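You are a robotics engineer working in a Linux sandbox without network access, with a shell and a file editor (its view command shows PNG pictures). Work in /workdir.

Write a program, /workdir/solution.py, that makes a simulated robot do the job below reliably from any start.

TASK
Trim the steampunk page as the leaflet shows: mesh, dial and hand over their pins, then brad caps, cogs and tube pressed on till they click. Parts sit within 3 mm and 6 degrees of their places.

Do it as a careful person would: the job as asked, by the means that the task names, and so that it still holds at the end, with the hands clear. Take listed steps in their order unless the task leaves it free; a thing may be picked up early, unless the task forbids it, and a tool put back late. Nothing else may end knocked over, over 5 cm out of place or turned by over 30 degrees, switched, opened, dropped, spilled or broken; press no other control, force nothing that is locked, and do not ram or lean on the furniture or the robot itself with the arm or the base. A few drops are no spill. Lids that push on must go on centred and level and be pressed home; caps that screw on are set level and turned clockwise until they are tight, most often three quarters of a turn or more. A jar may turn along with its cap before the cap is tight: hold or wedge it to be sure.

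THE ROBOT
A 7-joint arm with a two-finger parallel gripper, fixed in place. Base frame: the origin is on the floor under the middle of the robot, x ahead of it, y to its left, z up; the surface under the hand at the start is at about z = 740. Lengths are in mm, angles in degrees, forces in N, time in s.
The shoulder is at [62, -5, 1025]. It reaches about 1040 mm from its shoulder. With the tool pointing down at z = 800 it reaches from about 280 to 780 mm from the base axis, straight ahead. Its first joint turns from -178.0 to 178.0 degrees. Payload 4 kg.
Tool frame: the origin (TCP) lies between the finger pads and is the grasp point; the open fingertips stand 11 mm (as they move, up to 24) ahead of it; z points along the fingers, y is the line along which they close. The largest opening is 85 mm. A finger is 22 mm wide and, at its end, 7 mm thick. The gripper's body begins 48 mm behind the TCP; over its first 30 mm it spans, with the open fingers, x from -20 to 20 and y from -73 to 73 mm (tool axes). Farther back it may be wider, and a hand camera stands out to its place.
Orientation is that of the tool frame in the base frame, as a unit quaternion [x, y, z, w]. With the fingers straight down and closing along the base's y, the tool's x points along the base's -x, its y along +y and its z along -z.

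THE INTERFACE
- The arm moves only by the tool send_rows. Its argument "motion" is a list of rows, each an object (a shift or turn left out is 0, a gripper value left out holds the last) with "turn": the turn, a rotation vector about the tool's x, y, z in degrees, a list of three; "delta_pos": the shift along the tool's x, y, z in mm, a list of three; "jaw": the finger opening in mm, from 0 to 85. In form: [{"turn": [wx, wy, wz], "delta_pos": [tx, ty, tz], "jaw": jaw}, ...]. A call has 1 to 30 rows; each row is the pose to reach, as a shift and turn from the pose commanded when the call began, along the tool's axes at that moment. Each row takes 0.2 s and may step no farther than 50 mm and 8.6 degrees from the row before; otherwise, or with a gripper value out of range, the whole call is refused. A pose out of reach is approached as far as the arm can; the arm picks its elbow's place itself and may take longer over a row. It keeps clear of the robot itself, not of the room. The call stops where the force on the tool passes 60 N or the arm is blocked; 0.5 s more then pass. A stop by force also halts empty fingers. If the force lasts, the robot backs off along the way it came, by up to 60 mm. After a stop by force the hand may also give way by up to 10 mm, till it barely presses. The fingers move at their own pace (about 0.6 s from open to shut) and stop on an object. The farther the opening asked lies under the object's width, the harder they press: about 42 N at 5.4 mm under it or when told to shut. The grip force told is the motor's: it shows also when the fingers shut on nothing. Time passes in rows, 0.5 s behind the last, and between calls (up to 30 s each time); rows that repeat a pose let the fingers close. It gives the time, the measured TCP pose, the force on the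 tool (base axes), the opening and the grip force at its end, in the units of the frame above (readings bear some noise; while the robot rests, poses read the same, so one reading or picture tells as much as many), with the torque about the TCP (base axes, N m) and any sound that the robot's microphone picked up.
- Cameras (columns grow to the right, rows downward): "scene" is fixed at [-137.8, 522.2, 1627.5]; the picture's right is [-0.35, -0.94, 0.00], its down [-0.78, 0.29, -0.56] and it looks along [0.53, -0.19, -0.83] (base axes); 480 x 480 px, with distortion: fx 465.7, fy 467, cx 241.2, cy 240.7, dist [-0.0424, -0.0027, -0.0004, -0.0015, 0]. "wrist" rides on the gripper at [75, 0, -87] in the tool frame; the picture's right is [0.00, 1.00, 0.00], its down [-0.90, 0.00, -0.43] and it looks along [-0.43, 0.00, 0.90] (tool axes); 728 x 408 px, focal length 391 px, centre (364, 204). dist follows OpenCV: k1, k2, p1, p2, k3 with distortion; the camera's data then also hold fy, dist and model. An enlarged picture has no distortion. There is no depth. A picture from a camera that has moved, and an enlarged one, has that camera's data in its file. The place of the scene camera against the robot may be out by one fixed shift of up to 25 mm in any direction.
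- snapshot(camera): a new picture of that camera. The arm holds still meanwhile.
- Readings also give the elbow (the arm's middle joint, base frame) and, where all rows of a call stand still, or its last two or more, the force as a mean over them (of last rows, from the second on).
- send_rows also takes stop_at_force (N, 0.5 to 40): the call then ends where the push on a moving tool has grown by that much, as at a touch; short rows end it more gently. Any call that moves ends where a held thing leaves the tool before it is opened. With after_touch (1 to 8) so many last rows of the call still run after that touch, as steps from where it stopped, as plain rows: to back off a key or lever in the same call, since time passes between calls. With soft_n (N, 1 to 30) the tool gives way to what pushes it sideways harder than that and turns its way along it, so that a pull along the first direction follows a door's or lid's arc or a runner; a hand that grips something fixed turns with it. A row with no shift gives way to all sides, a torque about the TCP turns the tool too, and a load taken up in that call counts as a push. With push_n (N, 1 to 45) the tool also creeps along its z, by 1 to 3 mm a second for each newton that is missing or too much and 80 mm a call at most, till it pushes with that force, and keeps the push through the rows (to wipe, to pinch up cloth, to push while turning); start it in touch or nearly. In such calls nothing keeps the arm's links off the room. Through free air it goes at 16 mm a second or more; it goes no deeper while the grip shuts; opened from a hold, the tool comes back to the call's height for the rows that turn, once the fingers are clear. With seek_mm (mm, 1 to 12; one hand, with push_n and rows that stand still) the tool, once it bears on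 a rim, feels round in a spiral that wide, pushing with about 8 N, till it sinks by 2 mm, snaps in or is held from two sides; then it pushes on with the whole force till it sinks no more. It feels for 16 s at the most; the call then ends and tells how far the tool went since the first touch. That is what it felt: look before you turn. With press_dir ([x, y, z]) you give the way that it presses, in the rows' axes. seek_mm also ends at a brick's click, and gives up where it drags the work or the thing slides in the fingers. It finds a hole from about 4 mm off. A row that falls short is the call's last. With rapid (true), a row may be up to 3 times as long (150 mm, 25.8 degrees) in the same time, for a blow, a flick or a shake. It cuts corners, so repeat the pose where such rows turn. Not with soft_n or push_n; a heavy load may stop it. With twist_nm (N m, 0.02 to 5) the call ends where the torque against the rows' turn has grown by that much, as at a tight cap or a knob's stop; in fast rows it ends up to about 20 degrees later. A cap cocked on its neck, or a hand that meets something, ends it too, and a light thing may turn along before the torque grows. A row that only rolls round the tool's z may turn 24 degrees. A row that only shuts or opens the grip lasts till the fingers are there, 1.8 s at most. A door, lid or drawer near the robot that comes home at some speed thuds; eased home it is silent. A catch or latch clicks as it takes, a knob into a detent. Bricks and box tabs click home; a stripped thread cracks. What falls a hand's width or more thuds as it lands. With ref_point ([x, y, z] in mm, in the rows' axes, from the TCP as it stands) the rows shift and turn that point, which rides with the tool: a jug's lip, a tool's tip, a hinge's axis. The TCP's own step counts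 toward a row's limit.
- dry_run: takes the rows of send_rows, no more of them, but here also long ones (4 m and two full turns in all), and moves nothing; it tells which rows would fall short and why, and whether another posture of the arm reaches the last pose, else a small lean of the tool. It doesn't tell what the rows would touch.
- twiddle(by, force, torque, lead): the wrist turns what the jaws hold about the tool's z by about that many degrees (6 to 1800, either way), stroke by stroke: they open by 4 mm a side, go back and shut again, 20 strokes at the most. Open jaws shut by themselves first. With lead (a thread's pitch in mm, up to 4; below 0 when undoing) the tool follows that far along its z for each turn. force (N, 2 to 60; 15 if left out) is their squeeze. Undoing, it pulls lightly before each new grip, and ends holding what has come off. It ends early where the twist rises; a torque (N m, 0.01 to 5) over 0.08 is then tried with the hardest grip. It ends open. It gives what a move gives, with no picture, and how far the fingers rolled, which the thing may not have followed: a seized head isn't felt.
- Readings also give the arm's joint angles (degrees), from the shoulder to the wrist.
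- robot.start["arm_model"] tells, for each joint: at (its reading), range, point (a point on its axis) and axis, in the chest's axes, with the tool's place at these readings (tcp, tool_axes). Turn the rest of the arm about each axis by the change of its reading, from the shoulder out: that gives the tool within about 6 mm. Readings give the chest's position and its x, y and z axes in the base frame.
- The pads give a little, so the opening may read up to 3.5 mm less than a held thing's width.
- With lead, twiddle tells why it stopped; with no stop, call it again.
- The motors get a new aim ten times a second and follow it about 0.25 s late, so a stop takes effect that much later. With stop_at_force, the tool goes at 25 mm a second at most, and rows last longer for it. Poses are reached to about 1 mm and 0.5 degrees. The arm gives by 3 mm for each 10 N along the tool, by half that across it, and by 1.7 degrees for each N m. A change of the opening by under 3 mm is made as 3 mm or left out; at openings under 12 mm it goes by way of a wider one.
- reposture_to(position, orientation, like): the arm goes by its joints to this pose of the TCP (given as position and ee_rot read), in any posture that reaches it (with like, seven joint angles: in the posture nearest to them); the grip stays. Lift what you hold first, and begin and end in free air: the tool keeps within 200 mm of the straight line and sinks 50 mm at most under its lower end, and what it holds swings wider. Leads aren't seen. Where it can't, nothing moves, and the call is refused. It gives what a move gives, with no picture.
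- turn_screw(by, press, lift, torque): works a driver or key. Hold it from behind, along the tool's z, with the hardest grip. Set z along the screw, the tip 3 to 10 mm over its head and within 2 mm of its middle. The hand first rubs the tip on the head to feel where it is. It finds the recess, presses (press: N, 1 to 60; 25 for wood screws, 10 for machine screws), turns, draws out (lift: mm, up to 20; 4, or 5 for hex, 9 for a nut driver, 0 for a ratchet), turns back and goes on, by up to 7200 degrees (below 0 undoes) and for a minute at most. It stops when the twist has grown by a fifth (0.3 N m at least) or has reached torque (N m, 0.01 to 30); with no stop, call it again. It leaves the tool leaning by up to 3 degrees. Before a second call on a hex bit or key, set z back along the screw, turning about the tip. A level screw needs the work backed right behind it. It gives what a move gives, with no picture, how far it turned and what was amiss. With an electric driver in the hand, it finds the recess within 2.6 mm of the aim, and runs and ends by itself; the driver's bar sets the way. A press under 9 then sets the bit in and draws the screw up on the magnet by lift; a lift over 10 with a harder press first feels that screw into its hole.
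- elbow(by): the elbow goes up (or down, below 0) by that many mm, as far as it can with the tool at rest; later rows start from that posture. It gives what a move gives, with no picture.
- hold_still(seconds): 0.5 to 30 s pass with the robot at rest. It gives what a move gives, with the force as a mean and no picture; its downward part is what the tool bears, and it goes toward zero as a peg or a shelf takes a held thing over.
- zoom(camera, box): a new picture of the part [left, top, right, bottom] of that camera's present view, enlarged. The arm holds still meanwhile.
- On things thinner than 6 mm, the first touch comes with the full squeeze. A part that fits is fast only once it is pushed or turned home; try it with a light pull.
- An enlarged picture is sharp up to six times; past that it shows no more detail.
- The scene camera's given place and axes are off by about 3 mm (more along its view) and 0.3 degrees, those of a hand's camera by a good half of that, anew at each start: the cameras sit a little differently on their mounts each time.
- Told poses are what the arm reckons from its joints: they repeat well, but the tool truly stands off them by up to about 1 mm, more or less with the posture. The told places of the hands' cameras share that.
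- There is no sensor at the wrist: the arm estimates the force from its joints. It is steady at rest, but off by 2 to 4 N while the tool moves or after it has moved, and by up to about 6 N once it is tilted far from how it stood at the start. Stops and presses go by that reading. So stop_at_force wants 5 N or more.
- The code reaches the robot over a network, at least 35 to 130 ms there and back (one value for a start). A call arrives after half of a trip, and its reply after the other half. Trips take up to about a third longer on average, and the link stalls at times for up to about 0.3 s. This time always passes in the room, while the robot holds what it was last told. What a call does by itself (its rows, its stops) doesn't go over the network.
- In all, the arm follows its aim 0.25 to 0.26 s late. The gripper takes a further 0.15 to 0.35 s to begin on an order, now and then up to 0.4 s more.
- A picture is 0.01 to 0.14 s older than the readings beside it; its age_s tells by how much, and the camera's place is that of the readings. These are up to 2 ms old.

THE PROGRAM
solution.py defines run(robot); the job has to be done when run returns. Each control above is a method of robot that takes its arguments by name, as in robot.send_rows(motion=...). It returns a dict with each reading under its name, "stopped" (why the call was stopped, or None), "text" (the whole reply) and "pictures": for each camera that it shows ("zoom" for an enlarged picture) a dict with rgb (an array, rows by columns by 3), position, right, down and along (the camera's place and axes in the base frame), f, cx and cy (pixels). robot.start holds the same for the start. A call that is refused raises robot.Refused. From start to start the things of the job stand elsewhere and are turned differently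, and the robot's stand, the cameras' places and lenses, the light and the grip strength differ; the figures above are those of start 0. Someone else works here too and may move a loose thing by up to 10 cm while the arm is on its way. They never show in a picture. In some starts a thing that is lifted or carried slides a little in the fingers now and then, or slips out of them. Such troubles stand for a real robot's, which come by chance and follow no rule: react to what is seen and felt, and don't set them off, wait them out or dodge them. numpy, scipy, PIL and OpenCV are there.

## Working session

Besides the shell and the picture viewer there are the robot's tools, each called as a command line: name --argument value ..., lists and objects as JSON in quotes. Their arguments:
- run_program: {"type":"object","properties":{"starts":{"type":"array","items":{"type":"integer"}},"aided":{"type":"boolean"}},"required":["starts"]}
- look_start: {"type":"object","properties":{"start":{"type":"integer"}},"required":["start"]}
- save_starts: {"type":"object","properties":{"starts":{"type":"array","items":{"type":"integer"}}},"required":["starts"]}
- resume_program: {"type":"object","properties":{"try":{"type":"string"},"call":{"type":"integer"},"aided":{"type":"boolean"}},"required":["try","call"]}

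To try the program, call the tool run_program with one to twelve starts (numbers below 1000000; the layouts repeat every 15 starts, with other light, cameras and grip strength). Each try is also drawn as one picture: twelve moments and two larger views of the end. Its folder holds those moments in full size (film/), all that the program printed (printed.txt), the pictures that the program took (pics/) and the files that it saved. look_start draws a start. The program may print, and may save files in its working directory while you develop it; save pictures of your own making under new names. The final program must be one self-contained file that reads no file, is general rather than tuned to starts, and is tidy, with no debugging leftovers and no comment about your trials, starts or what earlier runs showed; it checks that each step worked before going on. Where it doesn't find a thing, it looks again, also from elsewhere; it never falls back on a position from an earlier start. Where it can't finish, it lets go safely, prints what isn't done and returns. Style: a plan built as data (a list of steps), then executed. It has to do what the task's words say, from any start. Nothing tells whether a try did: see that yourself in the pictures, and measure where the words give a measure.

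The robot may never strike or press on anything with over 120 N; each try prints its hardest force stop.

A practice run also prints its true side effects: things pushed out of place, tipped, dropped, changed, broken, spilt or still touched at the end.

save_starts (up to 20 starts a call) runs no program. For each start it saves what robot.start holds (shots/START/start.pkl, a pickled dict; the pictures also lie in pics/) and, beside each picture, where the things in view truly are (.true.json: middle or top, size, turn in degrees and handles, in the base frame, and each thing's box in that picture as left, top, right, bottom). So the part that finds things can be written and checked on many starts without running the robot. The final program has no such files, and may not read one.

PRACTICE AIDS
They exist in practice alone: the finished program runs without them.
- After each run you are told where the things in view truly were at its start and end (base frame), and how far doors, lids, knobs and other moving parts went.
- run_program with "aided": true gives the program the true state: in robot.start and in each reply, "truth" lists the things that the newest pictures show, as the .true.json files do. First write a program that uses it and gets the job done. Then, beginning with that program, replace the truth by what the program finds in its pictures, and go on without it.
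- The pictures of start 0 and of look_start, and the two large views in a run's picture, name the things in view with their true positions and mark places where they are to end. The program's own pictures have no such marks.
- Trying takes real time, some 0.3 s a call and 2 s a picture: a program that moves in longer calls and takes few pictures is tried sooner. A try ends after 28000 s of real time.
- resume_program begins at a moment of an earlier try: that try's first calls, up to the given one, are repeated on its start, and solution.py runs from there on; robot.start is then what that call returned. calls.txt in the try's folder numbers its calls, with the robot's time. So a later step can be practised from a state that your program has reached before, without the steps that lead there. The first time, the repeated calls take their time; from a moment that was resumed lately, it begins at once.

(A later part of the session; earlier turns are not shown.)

```bash
cd /workdir; cat src/f_g_ground.py; cat src/f_h_grip.py
```

```text
# ---------------------------------------------------------------- the table

TABLE_TOP = 740.0  # in the base frame
TABLE, BOARD = -13.0, -4.0  # these and all further heights are in the page's frame
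CRUISE = 42.0
BRINK = -180.0  # nothing is pushed nearer to the table's front edge than this y
PINS = [(40, 62, 24), (40, 98, 12), (-50, 71, 10.2), (-50, -1, 10.2),
        (50, -70, 10.2), (16.4, -36.4, 10.2), (44.7, -16.6, 10.2)]
FIXTURES = ([(box(620, 290), BOARD), (box(187, 251), 0)]
            + [(box(9, 184, (x, 0)), 4) for x in (-98.5, 98.5)] + [(box(124, 9, (0, y)), 4) for y in (-130.5, 130.5)]
            + [(circle(2, (x, y)), z) for x, y, z in PINS] + [(box(6, 21, (x, -88)), 11.5) for x in (-65, -27)]
            + [(box(7, 4, (x, y)), 2) for x in (-277, -239) for y in (71, 90)]
            + [(circle(2, at), 2) for at in ((167, 61), (252, 81))]
            + [(box(36, 6, (-165, y)), 4) for y in (43, 87)])


class Ground:
    """How high everything on the table stands, on a 1 mm grid of the page's frame."""
    LOW = np.array([-750, -500])
    TILTS = np.array([nudge((0, 0, 0, a, b, 0)) for a, b in itertools.product(np.arange(-21, 22, 1.5), repeat=2)
                      if math.hypot(a, b) < 22])

    def __init__(self, page, leaflet, things=()):
        self.frame = inv(page)
        self.z = np.full((1200, 1500), TABLE, np.float32)
        for outline, z in FIXTURES:
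            self.add(outline, z)
        for thing in things:
            for outlines, z0, z1 in thing.kind.shape.slabs:
                p = apply(self.frame @ thing.T, np.vstack([at_height(outlines[0], z) for z in (z0, z1)]))
                self.add(p[:, :2], p[:, 2].max())
        left, right = np.array(leaflet, float)
        back = unit(right - left)[::-1] * (-1, 1)
        for depth in range(0, 130, 2):
            behind = np.array([end + d * back for end in (left, right) for d in (depth, 200)])
            self.add(behind, TABLE + 2.1 * (depth + 2))
        self.grown = {0: self.z}

    def add(self, outline, z):
        hull = cv2.convexHull(np.round(outline - self.LOW).astype(np.int32))
        x, y, w, h = cv2.boundingRect(hull)
        patch = self.z[max(y, 0):y + h, max(x, 0):x + w]
        if patch.size:
            np.maximum(patch, cv2.fillConvexPoly(patch.copy(), hull - (max(x, 0), max(y, 0)), float(z)), out=patch)

    def clearance(self, T, points, margin=1):
        """How far the points stay above everything at the pose or poses T, with all things taken
        to be wider by margin (mm)."""
        if margin not in self.grown:
            disc = cv2.getStructuringElement(cv2.MORPH_ELLIPSE, (2 * abs(margin) + 1,) * 2)
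            self.grown[margin] = (cv2.dilate if margin > 0 else cv2.erode)(self.z, disc)
        F = np.float32(self.frame @ T)
        x, y, z = np.moveaxis(F[..., :3, :3] @ np.float32(points.T) + F[..., :3, 3:], -2, 0)
        i, j = (np.clip(v - low + 0.5, 0, n - 1).astype(int) for v, low, n in zip((x, y), self.LOW, self.z.shape[::-1]))
        return (z - self.grown[margin][j, i]).min(-1)

    def settle(self, T, points):
        """The pose in which a plate that is at T comes to rest."""
        poses = pose(turn('z', bearing(T[:3, 0])), T[:3, 3]) @ self.TILTS
        drops = self.clearance(poses, points, 0)
        return shift(z=-drops.max()) @ poses[drops.argmax()]

    def misfit(self, kind, T):
        """How far a part at the pose T would float or be sunk in."""
        return max(0, self.clearance(T, kind.points, 2), -self.clearance(T, kind.points, -2))


def spot_page(view):
    """Poses of what may be the page, a pale oblong in a rim of wood, in a view; best first."""
    cell, grid = 5, np.arange(-900, 901, 5)
    uv = view.grid(shift(z=TABLE_TOP - TABLE), grid, grid)
    rgb, seen = view.sample(uv) + 5, view.shows(uv)
    blue = np.log(rgb[..., 2] / rgb[..., 0])
    pale = np.float32(np.clip((blue - np.percentile(blue[seen], 25)) / 0.25 - 0.4, 0, 1) * seen)
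    scores = []
    for yaw in range(0, 180, 4):
        outlines = [np.round(spin(box(*size), yaw) / cell + 45).astype(np.int32)
                    for size in ((177, 241), (200, 264), (270, 310))]
        masks = [cv2.fillPoly(np.zeros((91, 91), np.float32), part, 1) for part in (outlines[:1], outlines[1:])]
        scores.append(sum(cv2.filter2D(layer, -1, m / m.sum()) for layer, m in zip((pale, seen - pale), masks)))
    best, found = functools.reduce(np.maximum, scores), []
    while best.max() > 1.1 and len(found) < 3:
        j, i = np.unravel_index(best.argmax(), best.shape)
        found.append(pose(turn('z', 4 * np.argmax([s[j, i] for s in scores])), (grid[i], grid[j], TABLE_TOP - TABLE)))
        cv2.circle(best, (int(i), int(j)), 30, 0, -1)
    return found


def locate_page(shape, view):
    """How well a hand camera view shows the page, and its pose."""
    found = [(0, None)]
    for guess in spot_page(view)[:1]:
        attitudes = [guess[:3, :3] @ turn('z', half + a) for half in (0, 180) for a in np.arange(-9, 10, 1.5)]
        for _, T in search(shape, [view], guess[:3, 3], attitudes, 24, 2.0)[:3]:
            T = fit(shape, [view], T, 6, spread=(20, 20, 10, 0.1, 0.1, 5))
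            found.append((agreement(shape, [view], T), T))
    return max(found, key=lambda f: f[0])


def best_twin(kind, views, T):
    return max((T @ S for S in kind.twins), key=lambda U: merit(kind.shape, views, U))


def locate_held(kind, view, T):
    """The agreement and pose of a part that was at T in the fingers and may have slid in them."""
    shape, tool = kind.shape, view.tool
    step = min(8, math.degrees(1.9 / shape.radius))
    turns = [np.arange(-(most // step), most // step + 1) * step for most in (32, 20 * (kind.period > 0))]
    attitudes = [Rot.from_rotvec(pitch * tool[:3, 1], degrees=True).as_matrix() @ T[:3, :3] @ turn('z', yaw)
                 for pitch, yaw in itertools.product(*turns)]
    found = [(0.07, fit(shape, [view], T, 1.6, spread=(1, 1, 0.5, 1, 1, 2)))]
    for _, U in search(shape, [view], apply(T, shape.middle), attitudes, 14, 0.7)[:4]:
        found.append((0, fit(shape, [view], U, 1.6, spread=(2, 2, 2, 3, 3, 3))))
    _, T = max(found, key=lambda f: f[0] + merit(shape, [view], f[1]))
    if kind.name == 'mesh':
        T = fit(shape, [view], best_twin(kind, [view], T), 1.0, spread=(1, 1, 0.5, 1, 1, 2))
    return agreement(shape, [view], T), T


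def locate(kind, pair, centre, ground):
    """The merit and pose of a part of this kind that lies near the centre, from a pair of close views."""
    shape, found = kind.shape, []
    ways = [(0, kind.rest, 0), (0.03, kind.rest, kind.lean)]
    for doubt, rest, lean in ways + [way for R in kind.tumbled for way in ((0.06, R, 0), (0.08, R, 25))]:
        for score, T in search(shape, pair, centre, kind.attitudes(rest, lean), 10, 0.7)[:3]:
            views, T = reconcile(shape, pair, best_twin(kind, pair, fit(shape, pair, T, 1.6)))
            options = [T]
            level = pose(kind.upright(T[:3, :3]), T[:3, 3])
            if not kind.lies and norm(offset(level, T)[3:]) < math.degrees(0.9 / shape.radius):
                level = shift(z=-ground.clearance(level, kind.points, -2)) @ level
                options.append(fit(shape, views, level, 1.6, spread=(3, 3, 0.02, 0.02, 0.02, 10)))
            for T, bonus in zip(options, (0, 0.06)):
                found.append((merit(shape, views, T) + bonus - doubt - 0.06 * min(4, max(0, ground.misfit(kind, T) - 1)), T))
    score, T = max(found, key=lambda f: f[0])
    return score, T if kind.period else T @ pose(turn('z', bearing(T[2, :2]) + 90))


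def locate_seated(kind, views, seat):
    """The merit and pose of a part that should be at about its seat, turned any way about its pin."""
    shape = copy.copy(kind.shape)
    shape.middle, shape.radius = shape.middle * (0, 0, 1), shape.radius + norm(shape.middle[:2])
    spotted = search(shape, views, apply(seat, shape.middle), kind.attitudes(kind.rest, 0), 4, 0.7)
    starts = [seat, shift(z=2) @ seat] + [T for _, T in spotted[:2]]
    found = [reconcile(shape, views, best_twin(kind, views, fit(shape, views, T, 2.5))) for T in starts]
    views, T = max(found, key=lambda f: merit(shape, *f))
    return merit(shape, views, T), kind.nearest(T, seat)


class Survey:
    """Several views joined to one picture of the table from above, 1 mm to the pixel, between two corners."""

    def __init__(self, views, page, low, high):
        self.views, self.page, self.low, self.size = views, page, np.array(low), np.subtract(high, low)
        self.x, self.y = np.arange(low[0], high[0]), np.arange(low[1], high[1])[:, None]
        blank = np.zeros(self.size[::-1], np.float32)
        self.maps = {name: blank.copy() for name in ('busy', 'red', 'teal', 'grey', 'dark')}
        self.inside, self.source, self.tone = blank.copy(), blank.astype(np.uint8), np.dstack([blank] * 3)
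        for k, view in enumerate(views):
            corners = view.cast(view.size * [(0, 0), (1, 0), (0, 1), (1, 1)], page[2, 3] + BOARD)
            corners = apply(inv(page), corners)[:, :2] - low
            first, last = (np.clip(c, 0, self.size).astype(int) for c in (corners.min(0) - 15, corners.max(0) + 15))
            if (last - first > 15).all():
                self.enter(k, slice(first[1], last[1]), slice(first[0], last[0]))

    def enter(self, k, rows, columns):
        """Draws a view into that part of the maps, where it shows it better than the views before."""
        view = self.views[k]
        uv = view.grid(self.page @ shift(z=BOARD), self.x[columns], self.y[rows, 0])
        rgb, inside = view.sample(uv), cv2.distanceTransform(view.shows(uv).astype(np.uint8), cv2.DIST_L2, 3)
        tone = np.log(rgb / np.float32(view.wood) + 0.08)
        gx, gy = np.gradient(tone, axis=(0, 1))
        xx, yy, xy = (cv2.GaussianBlur(f.sum(-1), (0, 0), 3) for f in (gx * gx, gy * gy, gx * gy))
        better = inside > np.maximum(self.inside[rows, columns], 3)
        busy = (xx + yy) / 2 - np.hypot((xx - yy) / 2, xy) > 7e-4
        for name, layer in self.maps.items():
            layer[rows, columns][better] = busy[better] if name == 'busy' else view.tint(rgb[better], name)
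        for layer, values in ((self.inside, inside[better]), (self.source, k), (self.tone, tone[better])):
            layer[rows, columns][better] = values

    def compare(self, before):
        """Leaves in the maps only what has come onto the page since that survey."""
        page = (np.abs(self.x) < 108) & (np.abs(self.y) < 140) & (self.inside > 0) & (before.inside > 0)
        tone = self.tone - np.median((self.tone - before.tone)[page], 0)
        changed = np.maximum(tone - cv2.dilate(before.tone, None), cv2.erode(before.tone, None) - tone).max(-1) > 0.1
        changed = cv2.morphologyEx(np.float32(changed & page), cv2.MORPH_CLOSE, np.ones((7, 7)))
        self.maps = {name: changed.copy() for name in self.maps}

    def blank(self, outline):
        hull = cv2.convexHull(np.round(outline - self.low).astype(np.int32))
        for layer in self.maps.values():
            cv2.fillConvexPoly(layer, hull, 0)

    def explain(self, thing):
        """Takes a thing that is known out of the maps."""
        i = np.clip(np.round(apply(inv(self.page), thing.middle)[:2] - self.low).astype(int), 0, self.size - 1)
        view = self.views[self.source[i[1], i[0]]]
        seen = view.cast(view.project(apply(thing.T, thing.kind.points)), self.page[2, 3] + BOARD)
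        self.blank(apply(inv(self.page), seen)[:, :2])

    def leaflet(self):
        """The two ends of the leaflet's foot; the leaflet is taken out of the maps."""
        pale = (self.maps['grey'] > 0.3) & (self.maps['teal'] < 0.3) & (self.y > 140)
        labels, _ = ndimage.label(pale)
        spans = [(s[1].stop - s[1].start, k + 1) for k, s in enumerate(ndimage.find_objects(labels))]
        mask = np.isin(labels, [k for span, k in spans if span > 70])
        columns = np.flatnonzero(mask.any(0))
        if not len(columns):
            return [(-330, 240), (330, 240)]
        foot = np.c_[columns, mask[:, columns].argmax(0)] + self.low
        lines = [(np.abs(d - at) < 2, angle, at) for angle in np.arange(-35, 35, 0.5)
                 for d in [foot @ polar(1, angle + 90)] for at in np.percentile(d, (3, 15, 30))]
        on, angle, at = max(lines, key=lambda line: line[0].sum())
        along = foot[on] @ polar(1, angle)
        unseen = max(0, 420 - np.ptp(along))
        ends = along.min() - 8 - unseen * (angle < 4), along.max() + 8 + unseen * (angle > -4)
        left, right, left_back, right_back = (polar(s, angle) + polar(at + d, angle + 90) for d in (-1, 300) for s in ends)
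        self.blank(np.array([left, right, left_back, right_back]))
        return [left, right]

    def seek(self, kind, ground, sure=0.9):
        """What may be parts of this kind, each with its score; best first."""
        name, radius, full = kind.sign
        disc = cv2.getStructuringElement(cv2.MORPH_ELLIPSE, (2 * radius + 1,) * 2).astype(np.float32)
        share = cv2.filter2D(self.maps[name], -1, disc / disc.sum())
        if name == 'grey':
            share *= cv2.blur(self.maps['busy'], (13, 13)) > 0.5
        share = cv2.GaussianBlur(share, (0, 0), radius / 5)
        flat = [R for rest in [kind.rest, *kind.tumbled] for R in kind.attitudes(rest, 0, 2.4)]
        found = []
        while share.max() > sure * full and len(found) < 200:
            j, i = np.unravel_index(share.argmax(), share.shape)
            cv2.circle(share, (int(i), int(j)), 11, 0, -1)
            spot = apply(self.page, (*(self.low + (i, j)), BOARD))
            view = self.views[self.source[j, i]]
            floor = spot[2] - ground.clearance(shift(*spot), skin((-6, -6, 0), (6, 6, 0), 6), -2)
            centre = view.cast(view.project(spot), floor + (kind.rest @ kind.shape.middle)[2] + 7 * kind.lies)
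            found.append(search(kind.shape, [view], centre, flat, 10, 1.0)[0] + (view,))
        found.sort(key=lambda f: -f[0])
        tilted = kind.attitudes(kind.rest, kind.lean, 3.0)
        for k, (score, T, view) in enumerate(found[:6]):
            if score < 0.45:
                other, U = search(kind.shape, [view], apply(T, kind.shape.middle), tilted, 8, 1.0)[0]
                if other - 0.03 > score:
                    found[k] = other - 0.03, U, view
        apart = []
        for score, T, view in sorted(found, key=lambda f: -f[0]):
            thing = Thing(kind, T)
            if all(norm(thing.middle - other.middle) > 1.3 * kind.shape.radius for _, other in apart):
                apart.append((score, thing))
        return apart


# ---------------------------------------------------------------- choosing a grip

STEEPEST = 62  # how far the hand may lean, in degrees


@dataclass
class Grip:
    hold: np.ndarray  # the tool's pose in the part's frame
    width: float
    opening: float
    seat: np.ndarray


def lean_cost(cosines, weight):
    lean = np.degrees(np.arccos(np.clip(cosines, -1, 1)))
    return np.where(lean < STEEPEST, weight * (lean / 30) ** 2, np.inf)


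def fouling_cost(kind, width, hold):
    """The cost of the fingers coming near those pieces of the part that they are not to touch."""
    x, y, z = np.moveaxis(np.float32(kind.points - hold[:, None, :3, 3]) @ np.float32(hold[:, :3, :3]), -1, 0)
    gap = np.where(np.abs(y) > width / 2 + 0.8, np.maximum(z - fingertip(width), np.abs(x) - 11.5), 9).min(1)
    return np.where(gap > 0.3, 0.4 * np.maximum(0, 1.3 - gap), np.inf)


def room_cost(ground, tools, width, opening, least):
    """The cost of the hand coming near anything at these poses and on its way in."""
    points = hand_points(width, opening)
    room = ground.clearance(tools, points)
    cost = np.where(room > least, np.where(least > 0, 0.4, 0.15) * np.maximum(0, 1.2 - room), np.inf)
    ok = np.isfinite(cost)
    for back in (5, 12):
        cost[ok] += np.where(ground.clearance(tools[ok] @ shift(z=-back), points) > 0, 0, np.inf)
    cost[ok] += 0.7 * (ground.clearance(tools[ok], points, 3) < np.minimum(room[ok], 0) - 0.5)
    cost[ok] += 2.0 * (ground.clearance(tools[ok], BODY, 8) < 6)
    return cost


def choose_grip(thing, seats, ground, kin, limit):
    """The easiest grip by which the thing can be taken where it lies and set down at one of the
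    seats, which are (pose, cost, drop allowed); None if none costs less than limit."""
    kind, best = thing.kind, None
    places, extra, drops = map(np.array, zip(*seats))
    downs, known = -places[:, 2, :3], {}

    def reach_cost(tool):
        key = tuple(np.round(np.r_[8 * tool[:3, :3].ravel(), tool[:3, 3] / 25]))
        if key not in known:
            q = kin.posture(tool)
            known[key] = np.inf if q is None or kin.solve(shift(z=55) @ tool, q) is None else 0.4 * kin.strain(q)
        return known[key]

    def taking_cost(hold):
        tools = thing.T @ hold
        again = sum(np.einsum('nij,ij->n', tools[:, :3, :3], T[:3, :3]) > 2.75 for T in thing.tried)
        reached = kin.within(tools) & kin.within(shift(z=55) @ tools)
        return np.where(reached, lean_cost(-tools[:, 2, 2], 0.4) + 0.8 * again, np.inf)

    def seating_costs(hold):
        return lean_cost(hold[:, :3, 2] @ downs.T, 0.7) + extra

    for pinch in kind.pinches:
        cost = np.array([pinch.costs + taking_cost(F @ pinch.holds) for F in pinch.frames])
        bound = cost + np.array([seating_costs(F @ pinch.holds).min(1) for F in pinch.frames])
        for batch in np.array_split(np.argsort(bound, axis=None), math.ceil(bound.size / 400)):
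            if bound.flat[batch[0]] >= limit:
                break
            hold = pinch.frames[batch // len(pinch.holds)] @ pinch.holds[batch % len(pinch.holds)]
            sofar = cost.flat[batch] + fouling_cost(kind, pinch.width, hold)
            hold, sofar = hold[sofar < limit], sofar[sofar < limit]
            tools, at_seat, openings = thing.T @ hold, seating_costs(hold), np.array([11, 6]) + pinch.width
            rooms = np.array([room_cost(ground, tools, pinch.width, o, -1.2 if kind.thin else 0.3) + 0.6 * k
                              for k, o in enumerate(openings)])
            sofar = sofar + rooms.min(0)
            for i in np.argsort(sofar + at_seat.min(1)):
                if sofar[i] + at_seat[i].min() >= limit:
                    break
                spent = sofar[i] + reach_cost(tools[i])
                near = np.flatnonzero(spent + at_seat[i] < limit)
                room = room_cost(ground, places[near] @ hold[i], pinch.width, pinch.width + 6, -drops[near])
                totals = spent + at_seat[i, near] + room
                for j in np.argsort(totals)[:12]:
                    if totals[j] < limit:
                        total = totals[j] + reach_cost(places[near[j]] @ hold[i])
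                        if total < limit:
                            best = Grip(hold[i], pinch.width, openings[rooms[:, i].argmin()], places[near[j]])
                            limit = total - 0.08
    print('   grip cost %.2f' % limit, best and (slant(-(thing.T @ best.hold)[:3, 2]).round(), slant(-(best.seat @ best.hold)[:3, 2]).round(), best.opening, apply(best.hold, (0, 0, fingertip(best.width))).round(1), ground.clearance(thing.T @ best.hold, hand_points(best.width)).round(1), ground.clearance(best.seat @ best.hold, hand_points(best.width)).round(1)))  #DEV
    return best


def slides(T, ground, twice):
    """Yields ways to push the mesh by an edge to where it can be pinched, or with twice to where a
    second push may do that: cost, opening and tool poses. Only when it lies flat can it be steered."""
    half = np.array([25, 43, 0])
    plate, fingers, holds = skin(-half, half, 3), hand_points(50, 61), edges(50, (20, -20), (0.6,)).holds
    bends = (0,) if twice or slant(T[:3, 2]) > 3 else (0, 1, -1, 2, -2)
    for side, bend in itertools.product(range(0, 360, 90), bends):
        reach = half[side // 90 % 2]
        frame = pose(turn('z', bearing(T[:3, 0]) + side), T[:3, 3]) @ shift(x=-reach)
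        step = frame @ pose(turn('z', bend), (3, 0, 0)) @ inv(frame)
        lying, moves = [ground.settle(T, plate)], [frame @ shift(x=-4), frame]
        while len(lying) < 55 - 8 * abs(bend) and ground.clearance(step @ lying[-1], plate, 0) > -1.4:
            lying.append(ground.settle(step @ lying[-1], plate))
            moves.append(step @ moves[-1])
        free, onward = np.array([ground.clearance(U @ holds, fingers, 2).max() > -0.8 for U in lying]), {}
        for jaw, off, about in itertools.product((34, 24, 12, 0), (0, -6, 6), (0, 180)):
            if jaw < 12 * (bool(off) + bool(bend)):
                continue
            path = np.array(moves) @ pose(down(about), (-11, off, fingertip(jaw)))
            lifts = np.maximum.accumulate(0.2 - ground.clearance(path, hand_points(jaw, jaw + 7)))[1:]
            edge = at_height(spin(box(0, jaw + 4, (-reach, off)), side), 0)
            lowest = np.minimum.accumulate([apply(U, edge)[:, 2].min() for U in [T] + lying])[1:] - frame[2, 3]
            ends = np.flatnonzero(lifts < lowest + 0.8)[1:-1]
            for k in {*ends[3::6], *ends[-1:]} if twice else ends[free[ends - 1] & free[ends] & free[ends + 1]]:
                if k not in onward:
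                    onward[k] = (min((way[0] for way in slides(lying[k], ground, False)), default=9) if twice
                                 else 0.3 * (6 - free[max(0, k - 2):k + 4].sum()))
                cost = onward[k] + (k + 3) / (6 + min(jaw, 24)) + abs(bend) / 2 + abs(off) / 40
                yield cost, jaw, shift(z=lifts[k]) @ path[:k + 2]
```

```bash
cd /workdir; cat src/a_geo.py src/b_vis.py
```

```text
"""Trims the steampunk page: finds page and parts by their edges, then fits the parts one by one.

Poses are 4 x 4 matrices in mm. The page's frame has its origin in the middle of its printed face,
x to the right, y towards its top and z up. A part's frame has its origin at the foot of its bore.
"""
import contextlib
import copy
import functools
import itertools
import math
from dataclasses import dataclass

import cv2
import numpy as np
from numpy.linalg import inv, norm
from scipy import ndimage
from scipy.optimize import least_squares
from scipy.spatial.transform import Rotation as Rot


class Trouble(Exception):
    """A step did not work."""


# ---------------------------------------------------------------- geometry

def pose(R=np.eye(3), t=(0, 0, 0)):
    T = np.eye(4)
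    T[:3, :3], T[:3, 3] = R, t
    return T


def turn(axis, degrees):
    return Rot.from_euler(axis, degrees, degrees=True).as_matrix()


def shift(x=0, y=0, z=0):
    return pose(t=(x, y, z))


def nudge(x):
    """The pose for a shift (mm) and a rotation vector (degrees)."""
    return pose(Rot.from_rotvec(x[3:6], degrees=True).as_matrix(), x[:3])


def offset(A, B):
    """Shift and rotation vector from pose A to pose B, in A's axes."""
    D = inv(A) @ B
    return np.r_[D[:3, 3], Rot.from_matrix(D[:3, :3]).as_rotvec(degrees=True)]


def between(A, B, step):
    """Poses on the straight way from A to B, at most step mm and 7 degrees apart."""
    x = offset(A, B)
    n = max(1, math.ceil(norm(x[:3]) / step), math.ceil(norm(x[3:]) / 7))
    return [A @ nudge(x * k / n) for k in range(1, n + 1)]


def apply(T, points):
    return np.asarray(points, float) @ T[:3, :3].T + T[:3, 3]


def unit(v):
    return v / (norm(v, axis=-1, keepdims=True) + 1e-12)


def bearing(v):
    return math.degrees(math.atan2(v[1], v[0]))


def slant(v):
    """The angle between unit vectors and straight up."""
    return np.degrees(np.arccos(np.clip(v[..., 2], -1, 1)))


def swing(a, b):
    """The least rotation that takes the unit vector a to b."""
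    axis = np.cross(a, b)
    return Rot.from_rotvec(unit(axis) * math.atan2(norm(axis), a @ b)).as_matrix()


def down(yaw, tilt=0):
    """Fingers down, the hand camera looking towards yaw; tilt leans the fingers that way."""
    return turn('z', yaw) @ turn('y', -tilt) @ np.diag([-1., 1., -1.])


def polar(radius, degrees):
    a = np.radians(degrees)
    return np.stack([radius * np.cos(a), radius * np.sin(a)], -1)


def circle(radius, centre=(0, 0)):
    return polar(radius, np.arange(0, 360, 5.0)) + centre


def box(width, depth, centre=(0, 0), corner=0.0):
    out = []
    for k, sign in enumerate([(1, 1), (-1, 1), (-1, -1), (1, -1)]):
        arc = polar(corner, 90 * k + np.linspace(0, 90, 5 if corner else 1))
        out.append(arc + np.array(sign) * (width / 2 - corner, depth / 2 - corner))
    return np.vstack(out) + centre


def at_height(outline, z):
    return np.c_[outline, np.full(len(outline), z)]


def spin(outline, degrees, centre=(0, 0)):
    return outline @ turn('z', degrees)[:2, :2].T + centre


def gear(teeth, tip, root, phase=0.26, wider=0.0):
    at = (np.arange(teeth)[:, None] + phase + np.array([-.26, -.12, .12, .26, .5])) * 360 / teeth
    at += np.degrees(wider / tip) * np.array([-1, -1, 1, 1, 0])
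    return polar(np.array([root, tip, tip, root, root]), at).reshape(-1, 2)


def windows(spokes, inner, outer, width):
    out = []
    for k in range(spokes):
        arcs = []
        for r in (outer, inner):
            gap = np.degrees(np.arcsin(width / 2 / r))
            arcs.append(polar(r, k * 360 / spokes + np.linspace(gap, 360 / spokes - gap, 9)))
        out.append(np.vstack([arcs[0], arcs[1][::-1]]))
    return out


def skin(low, high, step):
    """Points on the faces of a box."""
    axes = [np.linspace(a, b, math.ceil((b - a) / step) + 1) for a, b in zip(low, high)]
    grid = np.stack(np.meshgrid(*axes), -1).reshape(-1, 3)
    return grid[(np.isclose(grid, low) | np.isclose(grid, high)).any(1)]


# ---------------------------------------------------------------- seeing

class Shape:
    """A rigid thing as the edges that a camera may see and the space that it fills."""
    CELL = 0.25

    def __init__(self, step):
        self.step = step
        self.marks = np.zeros((0, 7))
        self.barrels, self.slabs, self.cells = [], [], None
        self.middle, self.sketches = np.zeros(3), {}
        self.colour, self.spots = None, None

    def line(self, outline, z, shade=0):
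        """An edge at the height z; shade is 1 where its inside is darker, -1 where lighter."""
        p = np.vstack([outline, outline[:1]])
        arc = np.r_[0, np.cumsum(norm(np.diff(p, axis=0), axis=1))]
        n = max(1, round(arc[-1] / self.step))
        s = (np.arange(n) + .5) * arc[-1] / n
        before, here, after = (np.c_[np.interp(s + d, arc, p[:, 0]), np.interp(s + d, arc, p[:, 1]), np.full(n, z)]
                               for d in (-.25, 0, .25))
        straight = norm(after - before, axis=1) > 0.48
        self.marks = np.vstack([self.marks, np.c_[here, unit(after - before), np.full(n, shade)][straight]])
        return self

    def plate(self, outlines, z0, z1):
        """A flat piece: its outer outline, then those of its holes."""
        for o in outlines:
            self.line(o, z0).line(o, z1)
        self.slabs.append((outlines, z0, z1))
        return self

    def lathe(self, profile, rings=(), bore=0.0):
        """A round piece from (radius, height) pairs; rings are the pairs that show as edges."""
        for (r0, z0), (r1, z1) in zip(profile, profile[1:]):
            if r0 == r1:
                self.barrels.append((r0, z0, z1))
            cuts = np.linspace(0, 1, 2 if r0 == r1 else 6)
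            for a, b in zip(cuts, cuts[1:]):
                rim = circle(min(r0 + (r1 - r0) * a, r0 + (r1 - r0) * b))
                self.slabs.append(([rim] + ([circle(bore)] if bore else []), z0 + (z1 - z0) * a, z0 + (z1 - z0) * b))
        for r, z in rings:
            self.line(circle(r), z)
        return self

    def fill(self):
        corners = np.vstack([at_height(o[0], z) for o, z0, z1 in self.slabs for z in (z0, z1)])
        self.low, self.high = corners.min(0), corners.max(0)
        self.middle = (self.low + self.high) / 2
        self.radius = norm(corners - self.middle, axis=1).max()
        self.origin = self.low - 2 * self.CELL
        nx, ny, nz = np.ceil((self.high - self.origin) / self.CELL).astype(int) + 3
        self.cells = np.zeros((nz, ny, nx), bool)
        heights = self.origin[2] + np.arange(nz) * self.CELL
        for outlines, z0, z1 in self.slabs:
            mask = np.zeros((ny, nx), np.uint8)
            polygons = [np.round((o - self.origin[:2]) / self.CELL * 16).astype(np.int32) for o in outlines]
            cv2.fillPoly(mask, polygons, 1, shift=4)
            self.cells[(heights >= z0 - 1e-6) & (heights <= z1 + 1e-6)] |= mask > 0
        self.cells = ndimage.binary_erosion(self.cells)
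        return self

    def paint(self, colour, z0, z1, radius=99.0):
        """Names the colour that the thing has between two heights."""
        p = np.random.default_rng(0).uniform(self.low, self.high, (20000, 3))
        p = p[self.inside(p) & (p[:, 2] > z0) & (p[:, 2] < z1) & (norm(p[:, :2], axis=1) < radius)]
        along = np.linspace(p[:, 0].min(), p[:, 0].max(), 44)[2:-2]
        self.colour, self.spots = colour, p[np.abs(p[:, :1] - along).argmin(0)]
        return self

    def inside(self, p):
        i = np.clip(np.round((p - self.origin) / self.CELL).astype(int), 0, np.array(self.cells.shape[::-1]) - 1)
        return self.cells[i[..., 2], i[..., 1], i[..., 0]]

    def edges(self, eye):
        """The edge marks (point, direction, shade) that show from the eye, in the thing's frame."""
        marks = [self.marks]
        for r, z0, z1 in self.barrels:
            if norm(eye[:2]) > 3 * r:
                for side in (-1, 1):
                    x, y = polar(r, bearing(eye) + side * math.degrees(math.acos(r / norm(eye[:2]))))
                    marks += [[x, y, z, 0, 0, 1, 0] for z in np.arange(z0 + self.step / 2, z1, self.step)]
        marks = np.vstack(marks)
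        if self.cells is not None:
            marks = marks[~self.inside(marks[:, None, :3] + unit(eye - marks[:, :3])[:, None] * SIGHT[:, None]).any(1)]
        return marks

    def sketch(self, eye):
        """A sample of the edge marks that show from about that direction."""
        key = tuple(np.round(4 * unit(eye - self.middle)))
        if key not in self.sketches:
            marks = self.edges(self.middle + 200 * unit(np.array(key)))
            self.sketches[key] = np.random.default_rng(0).permutation(marks)[:160].copy()
        return self.sketches[key]


SIGHT = np.r_[0.4:3:0.4, 3:20:1.0]  # steps along a line of sight
COLOUR = 0.3  # the weight of colour beside edges


class View:
    """A picture and the pose of its camera."""

    def __init__(self, pic, mount=np.eye(4), wood=(205, 160, 108)):
        self.rgb, self.wood = np.ascontiguousarray(pic['rgb']), np.asarray(wood, float)
        self.told = pose(Rot.from_matrix(np.array([pic['right'], pic['down'], pic['along']]).T).as_matrix(), pic['position'])
        self.T = self.told @ mount
        self.f = np.array([pic['f'], pic.get('fy', pic['f'])], float)
        self.c = np.array([pic['cx'], pic['cy']], float) - 0.5
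        self.size = np.array(self.rgb.shape[1::-1])
        if np.any(pic.get('dist', 0)):
            K = np.array([[self.f[0], 0, self.c[0]], [0, self.f[1], self.c[1]], [0, 0, 1]])
            self.rgb = cv2.undistort(self.rgb, K, np.array(pic['dist'], float))
        self.blocked = np.zeros(self.rgb.shape[:2], np.uint8)
        self.tool, self.gap = None, 0  # a held part shows between the fingers

    def project(self, points, T=None):
        T = self.T if T is None else T
        d = (np.asarray(points, float) - T[:3, 3]) @ T[:3, :3]
        return self.c + self.f * d[..., :2] / np.maximum(d[..., 2:], 1)

    def grid(self, T, xs, ys):
        """The pixels of a grid in the plane z = 0 of the frame T, a row for each of the ys."""
        return np.array([self.project(apply(T, np.c_[xs, np.full((len(xs), 2), (y, 0))])) for y in ys], np.float32)

    def cast(self, uv, z):
        """Where the pixels' rays meet the level z."""
        uv = np.asarray(uv, float)
        d = np.concatenate([(uv - self.c) / self.f, np.ones(uv.shape[:-1] + (1,))], -1) @ self.T[:3, :3].T
        return self.T[:3, 3] + d * (z - self.T[2, 3]) / np.minimum(d[..., 2:], -1e-3)

    def scale(self, point):
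        """Pixels per mm at the point."""
        return self.f[0] / max(1, (point - self.T[:3, 3]) @ self.T[:3, 2])

    def frames(self, uv):
        return ((uv > 2) & (uv < self.size - 3)).all(-1)

    def shows(self, uv):
        i = np.clip(np.round(uv).astype(int), 0, self.size - 1)
        return self.frames(uv) & (self.blocked[i[..., 1], i[..., 0]] == 0)

    def sees(self, points):
        uv = self.project(points)
        held = self.tool is not None and np.abs(apply(inv(self.tool), points)[:, 1]) < self.gap / 2
        return self.shows(uv) | self.frames(uv) & held

    def hide(self, points):
        """Leaves out the patch of the picture that the points span."""
        cv2.fillConvexPoly(self.blocked, cv2.convexHull(np.round(self.project(points)).astype(np.int32)), 1)

    @functools.lru_cache(maxsize=6)
    def smooth(self, sigma):
        return cv2.GaussianBlur(self.rgb.astype(np.float32), (0, 0), sigma)

    def sample(self, uv, sigma=1.0):
        flat = np.asarray(uv, np.float32).reshape(len(uv), -1, 2)
        rgb = cv2.remap(self.smooth(sigma), flat, None, cv2.INTER_LINEAR, borderMode=cv2.BORDER_REPLICATE)
        return rgb.reshape(np.shape(uv)[:-1] + (3,))

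    def tint(self, rgb, name):
        """How surely, 0 to 1, these colours are of the named sort; the board's wood is the reference."""
        r, g, b = np.moveaxis(np.log(rgb / self.wood + 0.08), -1, 0)
        return np.clip({'red': 4 * (r + b - 2 * g - 0.25), 'teal': 4 * (g - r - 0.35), 'grey': 7 * (b - r - 0.16),
                        'tan': 8 * (0.3 - b + r), 'dark': np.maximum(7 * (b - r - 0.16), -4 * (r + 0.8))}[name], 0, 1)

    def outline(self, shape, T):
        """The shape's edge marks in view at the pose T, their pixels and their normals."""
        marks = shape.edges(apply(inv(T), self.T[:3, 3]))
        uv = self.project(apply(T, marks[:, :3]))
        along = unit(self.project(apply(T, marks[:, :3] + 0.1 * marks[:, 3:6])) - uv)
        ok = self.sees(apply(T, marks[:, :3]))
        return marks[ok], uv[ok], along[ok, ::-1] * (1, -1)

    def match(self, shape, T, reach):
        """For the shape's edge points the picture's edges within reach (pixels) and their weights."""
        marks, uv, normal = self.outline(shape, T)
        points = marks[:, :3]
        if not len(points):
            return points, uv, normal, np.zeros(0)
        step = max(0.5, reach / 10)
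        s = np.arange(-round(reach / step) - 2, round(reach / step) + 3) * step
        side = normal[:, ::-1] * (1, -1)
        line = uv[:, None] + s[:, None] * normal[:, None]
        sigma = 0.8 if reach < 6 else 1.5
        left, mid, right = (self.sample(line + k * sigma * side[:, None], sigma) for k in (-1, 0, 1))
        slope = ((left + mid + right)[:, 2:] - (left + mid + right)[:, :-2]) / (6 * step)
        across = norm(slope, axis=-1)
        along = norm(right - left, axis=-1)[:, 1:-1] / (2 * sigma)
        g, s = across[:, 1:-1], s[2:-2]
        peak = (g >= across[:, :-2]) & (g > across[:, 2:]) & (along[:, 1:-1] < 0.7 * g)
        peak &= slope[:, 1:-1].sum(-1) * marks[:, 6:] <= 0
        strength = g / (g + 4.0)
        k = np.argmax(peak * strength * np.exp(-0.7 * (s / reach) ** 2), 1)
        n = np.arange(len(k))
        a, b, c = across[n, k], across[n, k + 1], across[n, k + 2]
        found = s[k] + step * np.clip(0.5 * (a - c) / np.minimum(a - 2 * b + c, -1e-6), -1, 1)
        return points, uv + found[:, None] * normal, normal, peak[n, k] * strength[n, k] ** 2


def fit(shape, views, T, reach, spread=(20, 20, 20, 40, 40, 40)):
    """The pose near T at which the shape's edges lie on those in the views. reach is how far off
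    T may be (mm); spread says how far (mm, degrees, in the thing's axes) it may differ from T."""
    prior, stiff = T, 1 / np.array(spread, float)
    for mm in [r for r in (6, 4, 2.5, 1.6, 1.0, 0.6) if r <= reach] + [0.4, 0.25]:
        found = []
        for v in views:
            px = max(1.5, mm * v.scale(T[:3, 3]))
            found.append((v, px) + v.match(shape, T, px))
        for _ in range(3):
            H, b = np.diag(stiff ** 2), -stiff ** 2 * offset(prior, T)
            for v, px, points, target, normal, weight in found:
                if not len(points):
                    continue
                C = inv(v.T) @ T
                d = apply(C, points)
                miss = ((v.c + v.f * d[:, :2] / d[:, 2:] - target) * normal).sum(1)
                pull = normal * v.f / d[:, 2:]
                g = np.c_[pull, -(pull * d[:, :2]).sum(1) / d[:, 2]] @ C[:3, :3]
                J = np.c_[g, np.radians(np.cross(points, g))]
                w = weight / (1 + (miss / (0.35 * px)) ** 2) ** 2 / (0.7 * px) ** 2
                H, b = H + J.T @ (J * w[:, None]), b - J.T @ (w * miss)
            T = T @ nudge(np.linalg.solve(H, b))
    return T


def meet(views, spots):
    """The point nearest to the views' lines of sight to the spots, and the way to it from each line."""
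    across = [np.eye(3) - np.outer(ray, ray) for ray in (unit(s - v.T[:3, 3]) for v, s in zip(views, spots))]
    point = np.linalg.solve(sum(across), sum(A @ s for A, s in zip(across, spots)))
    return point, [A @ (point - s) for A, s in zip(across, spots)]


def reconcile(shape, views, T):
    """The arm strays a little between looks. Gives the views shifted by that much, and the pose
    near T on which they then agree."""
    point, strays = meet(views, [fit(shape, [v], T, 1.6, spread=(1, 1, 1, 0.3, 0.3, 0.3))[:3, 3] for v in views])
    views = [copy.copy(v) for v in views]
    for v, stray in zip(views, strays):
        v.T = shift(*stray / max(1, norm(stray) / 0.55)) @ v.T
    return views, fit(shape, views, pose(T[:3, :3], point), 1.0)


def agreement(shape, views, T):
    """The share of the shape's edges, 0 to 1, that the views show where the pose T puts them."""
    total = count = 0
    for v in views:
        px = max(1.2, 0.25 * v.scale(T[:3, 3]))
        weight = v.match(shape, T, px)[-1]
        total, count = total + np.minimum(1, 2 * weight).sum(), count + len(weight)
    return total / max(count, 0.15 * len(shape.marks))


class Chart:
    """A view redrawn from above round a point, as how clearly an edge of each direction shows."""
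    BINS = 12

    def __init__(self, shape, view, centre, reach, cell):
        self.shape, self.eye, self.centre, self.cell = shape, view.T[:3, 3], centre, cell
        self.n, self.m = math.ceil(1.3 * shape.radius / cell), math.ceil(reach / cell)
        axis = np.arange(-2 * (self.n + self.m), 2 * (self.n + self.m) + 1) * cell / 2
        uv = view.grid(shift(*centre), axis, axis).swapaxes(0, 1)
        rgb = view.sample(uv, max(0.6, round(0.3 * cell * view.scale(centre), 1)))
        gx, gy = np.gradient(np.sqrt(rgb + 8), axis=(0, 1))
        xx, yy, xy = (gx * gx).sum(-1), (gy * gy).sum(-1), (gx * gy).sum(-1)
        weight = cv2.erode(view.shows(uv).astype(np.uint8), None) / (xx + yy + 0.015)
        a, b = (cv2.GaussianBlur(f * weight, (0, 0), 1.2)[::2, ::2] for f in (xx - yy, 2 * xy))
        layers = [-a * math.cos(t) - b * math.sin(t) for t in np.arange(self.BINS) * 2 * np.pi / self.BINS]
        if shape.colour:
            layers.append(view.tint(rgb[::2, ::2], shape.colour))
        self.patches = np.lib.stride_tricks.sliding_window_view(np.float32(layers), (2 * self.m + 1,) * 2, axis=(1, 2))

    def flatten(self, p):
        return (self.eye + (p - self.eye) * (self.centre[2] - self.eye[2]) / (p[:, 2:] - self.eye[2]) - self.centre)[:, :2]

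    def gather(self, layer, p):
        i = np.clip(np.round(p / self.cell).astype(int) + self.n, 0, 2 * self.n)
        return self.patches[layer, i[:, 0], i[:, 1]].sum(0) / len(p)

    def best(self, R):
        """The best score of the shape in this attitude, and where its middle then seems to be."""
        T = pose(R, self.centre - R @ self.shape.middle)
        marks = self.shape.sketch((self.eye - T[:3, 3]) @ R)
        p = self.flatten(apply(T, marks[:, :3]))
        d = self.flatten(apply(T, marks[:, :3] + marks[:, 3:6])) - p
        score = self.gather(np.round(np.arctan2(d[:, 1], d[:, 0]) / np.pi * self.BINS).astype(int) % self.BINS, p)
        if self.shape.colour:
            score += COLOUR * (self.gather(self.BINS, self.flatten(apply(T, self.shape.spots))) - 1)
        k = np.unravel_index(score.argmax(), score.shape)
        return score[k], self.centre + np.r_[np.array(k) - self.m, 0] * self.cell


def search(shape, views, centre, attitudes, reach, cell):
    """For each attitude the score and pose at which the shape suits the views best; best first."""
    charts, found = [Chart(shape, v, centre, reach, cell) for v in views], []
    for R in attitudes:
        scores, spots = zip(*(c.best(R) for c in charts))
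        middle, apart = spots[0], 0
        if len(charts) > 1:
            middle, strays = meet(views, spots)
            apart = norm(strays[0]) + max(0, abs(middle[2] - centre[2]) - 12)
        found.append((np.mean(scores) - 0.03 * apart, pose(R, middle - R @ shape.middle)))
    return sorted(found, key=lambda f: -f[0])


def merit(shape, views, T):
    """How well the views bear out the shape's edges and colour at the pose T."""
    if not shape.colour:
        return agreement(shape, views, T)
    spots = apply(T, shape.spots)
    tints = np.concatenate([v.tint(v.sample(v.project(spots)), shape.colour)[v.sees(spots)] for v in views])
    return agreement(shape, views, T) + COLOUR * (tints.sum() / max(len(tints), len(spots) / 2) - 1)
```

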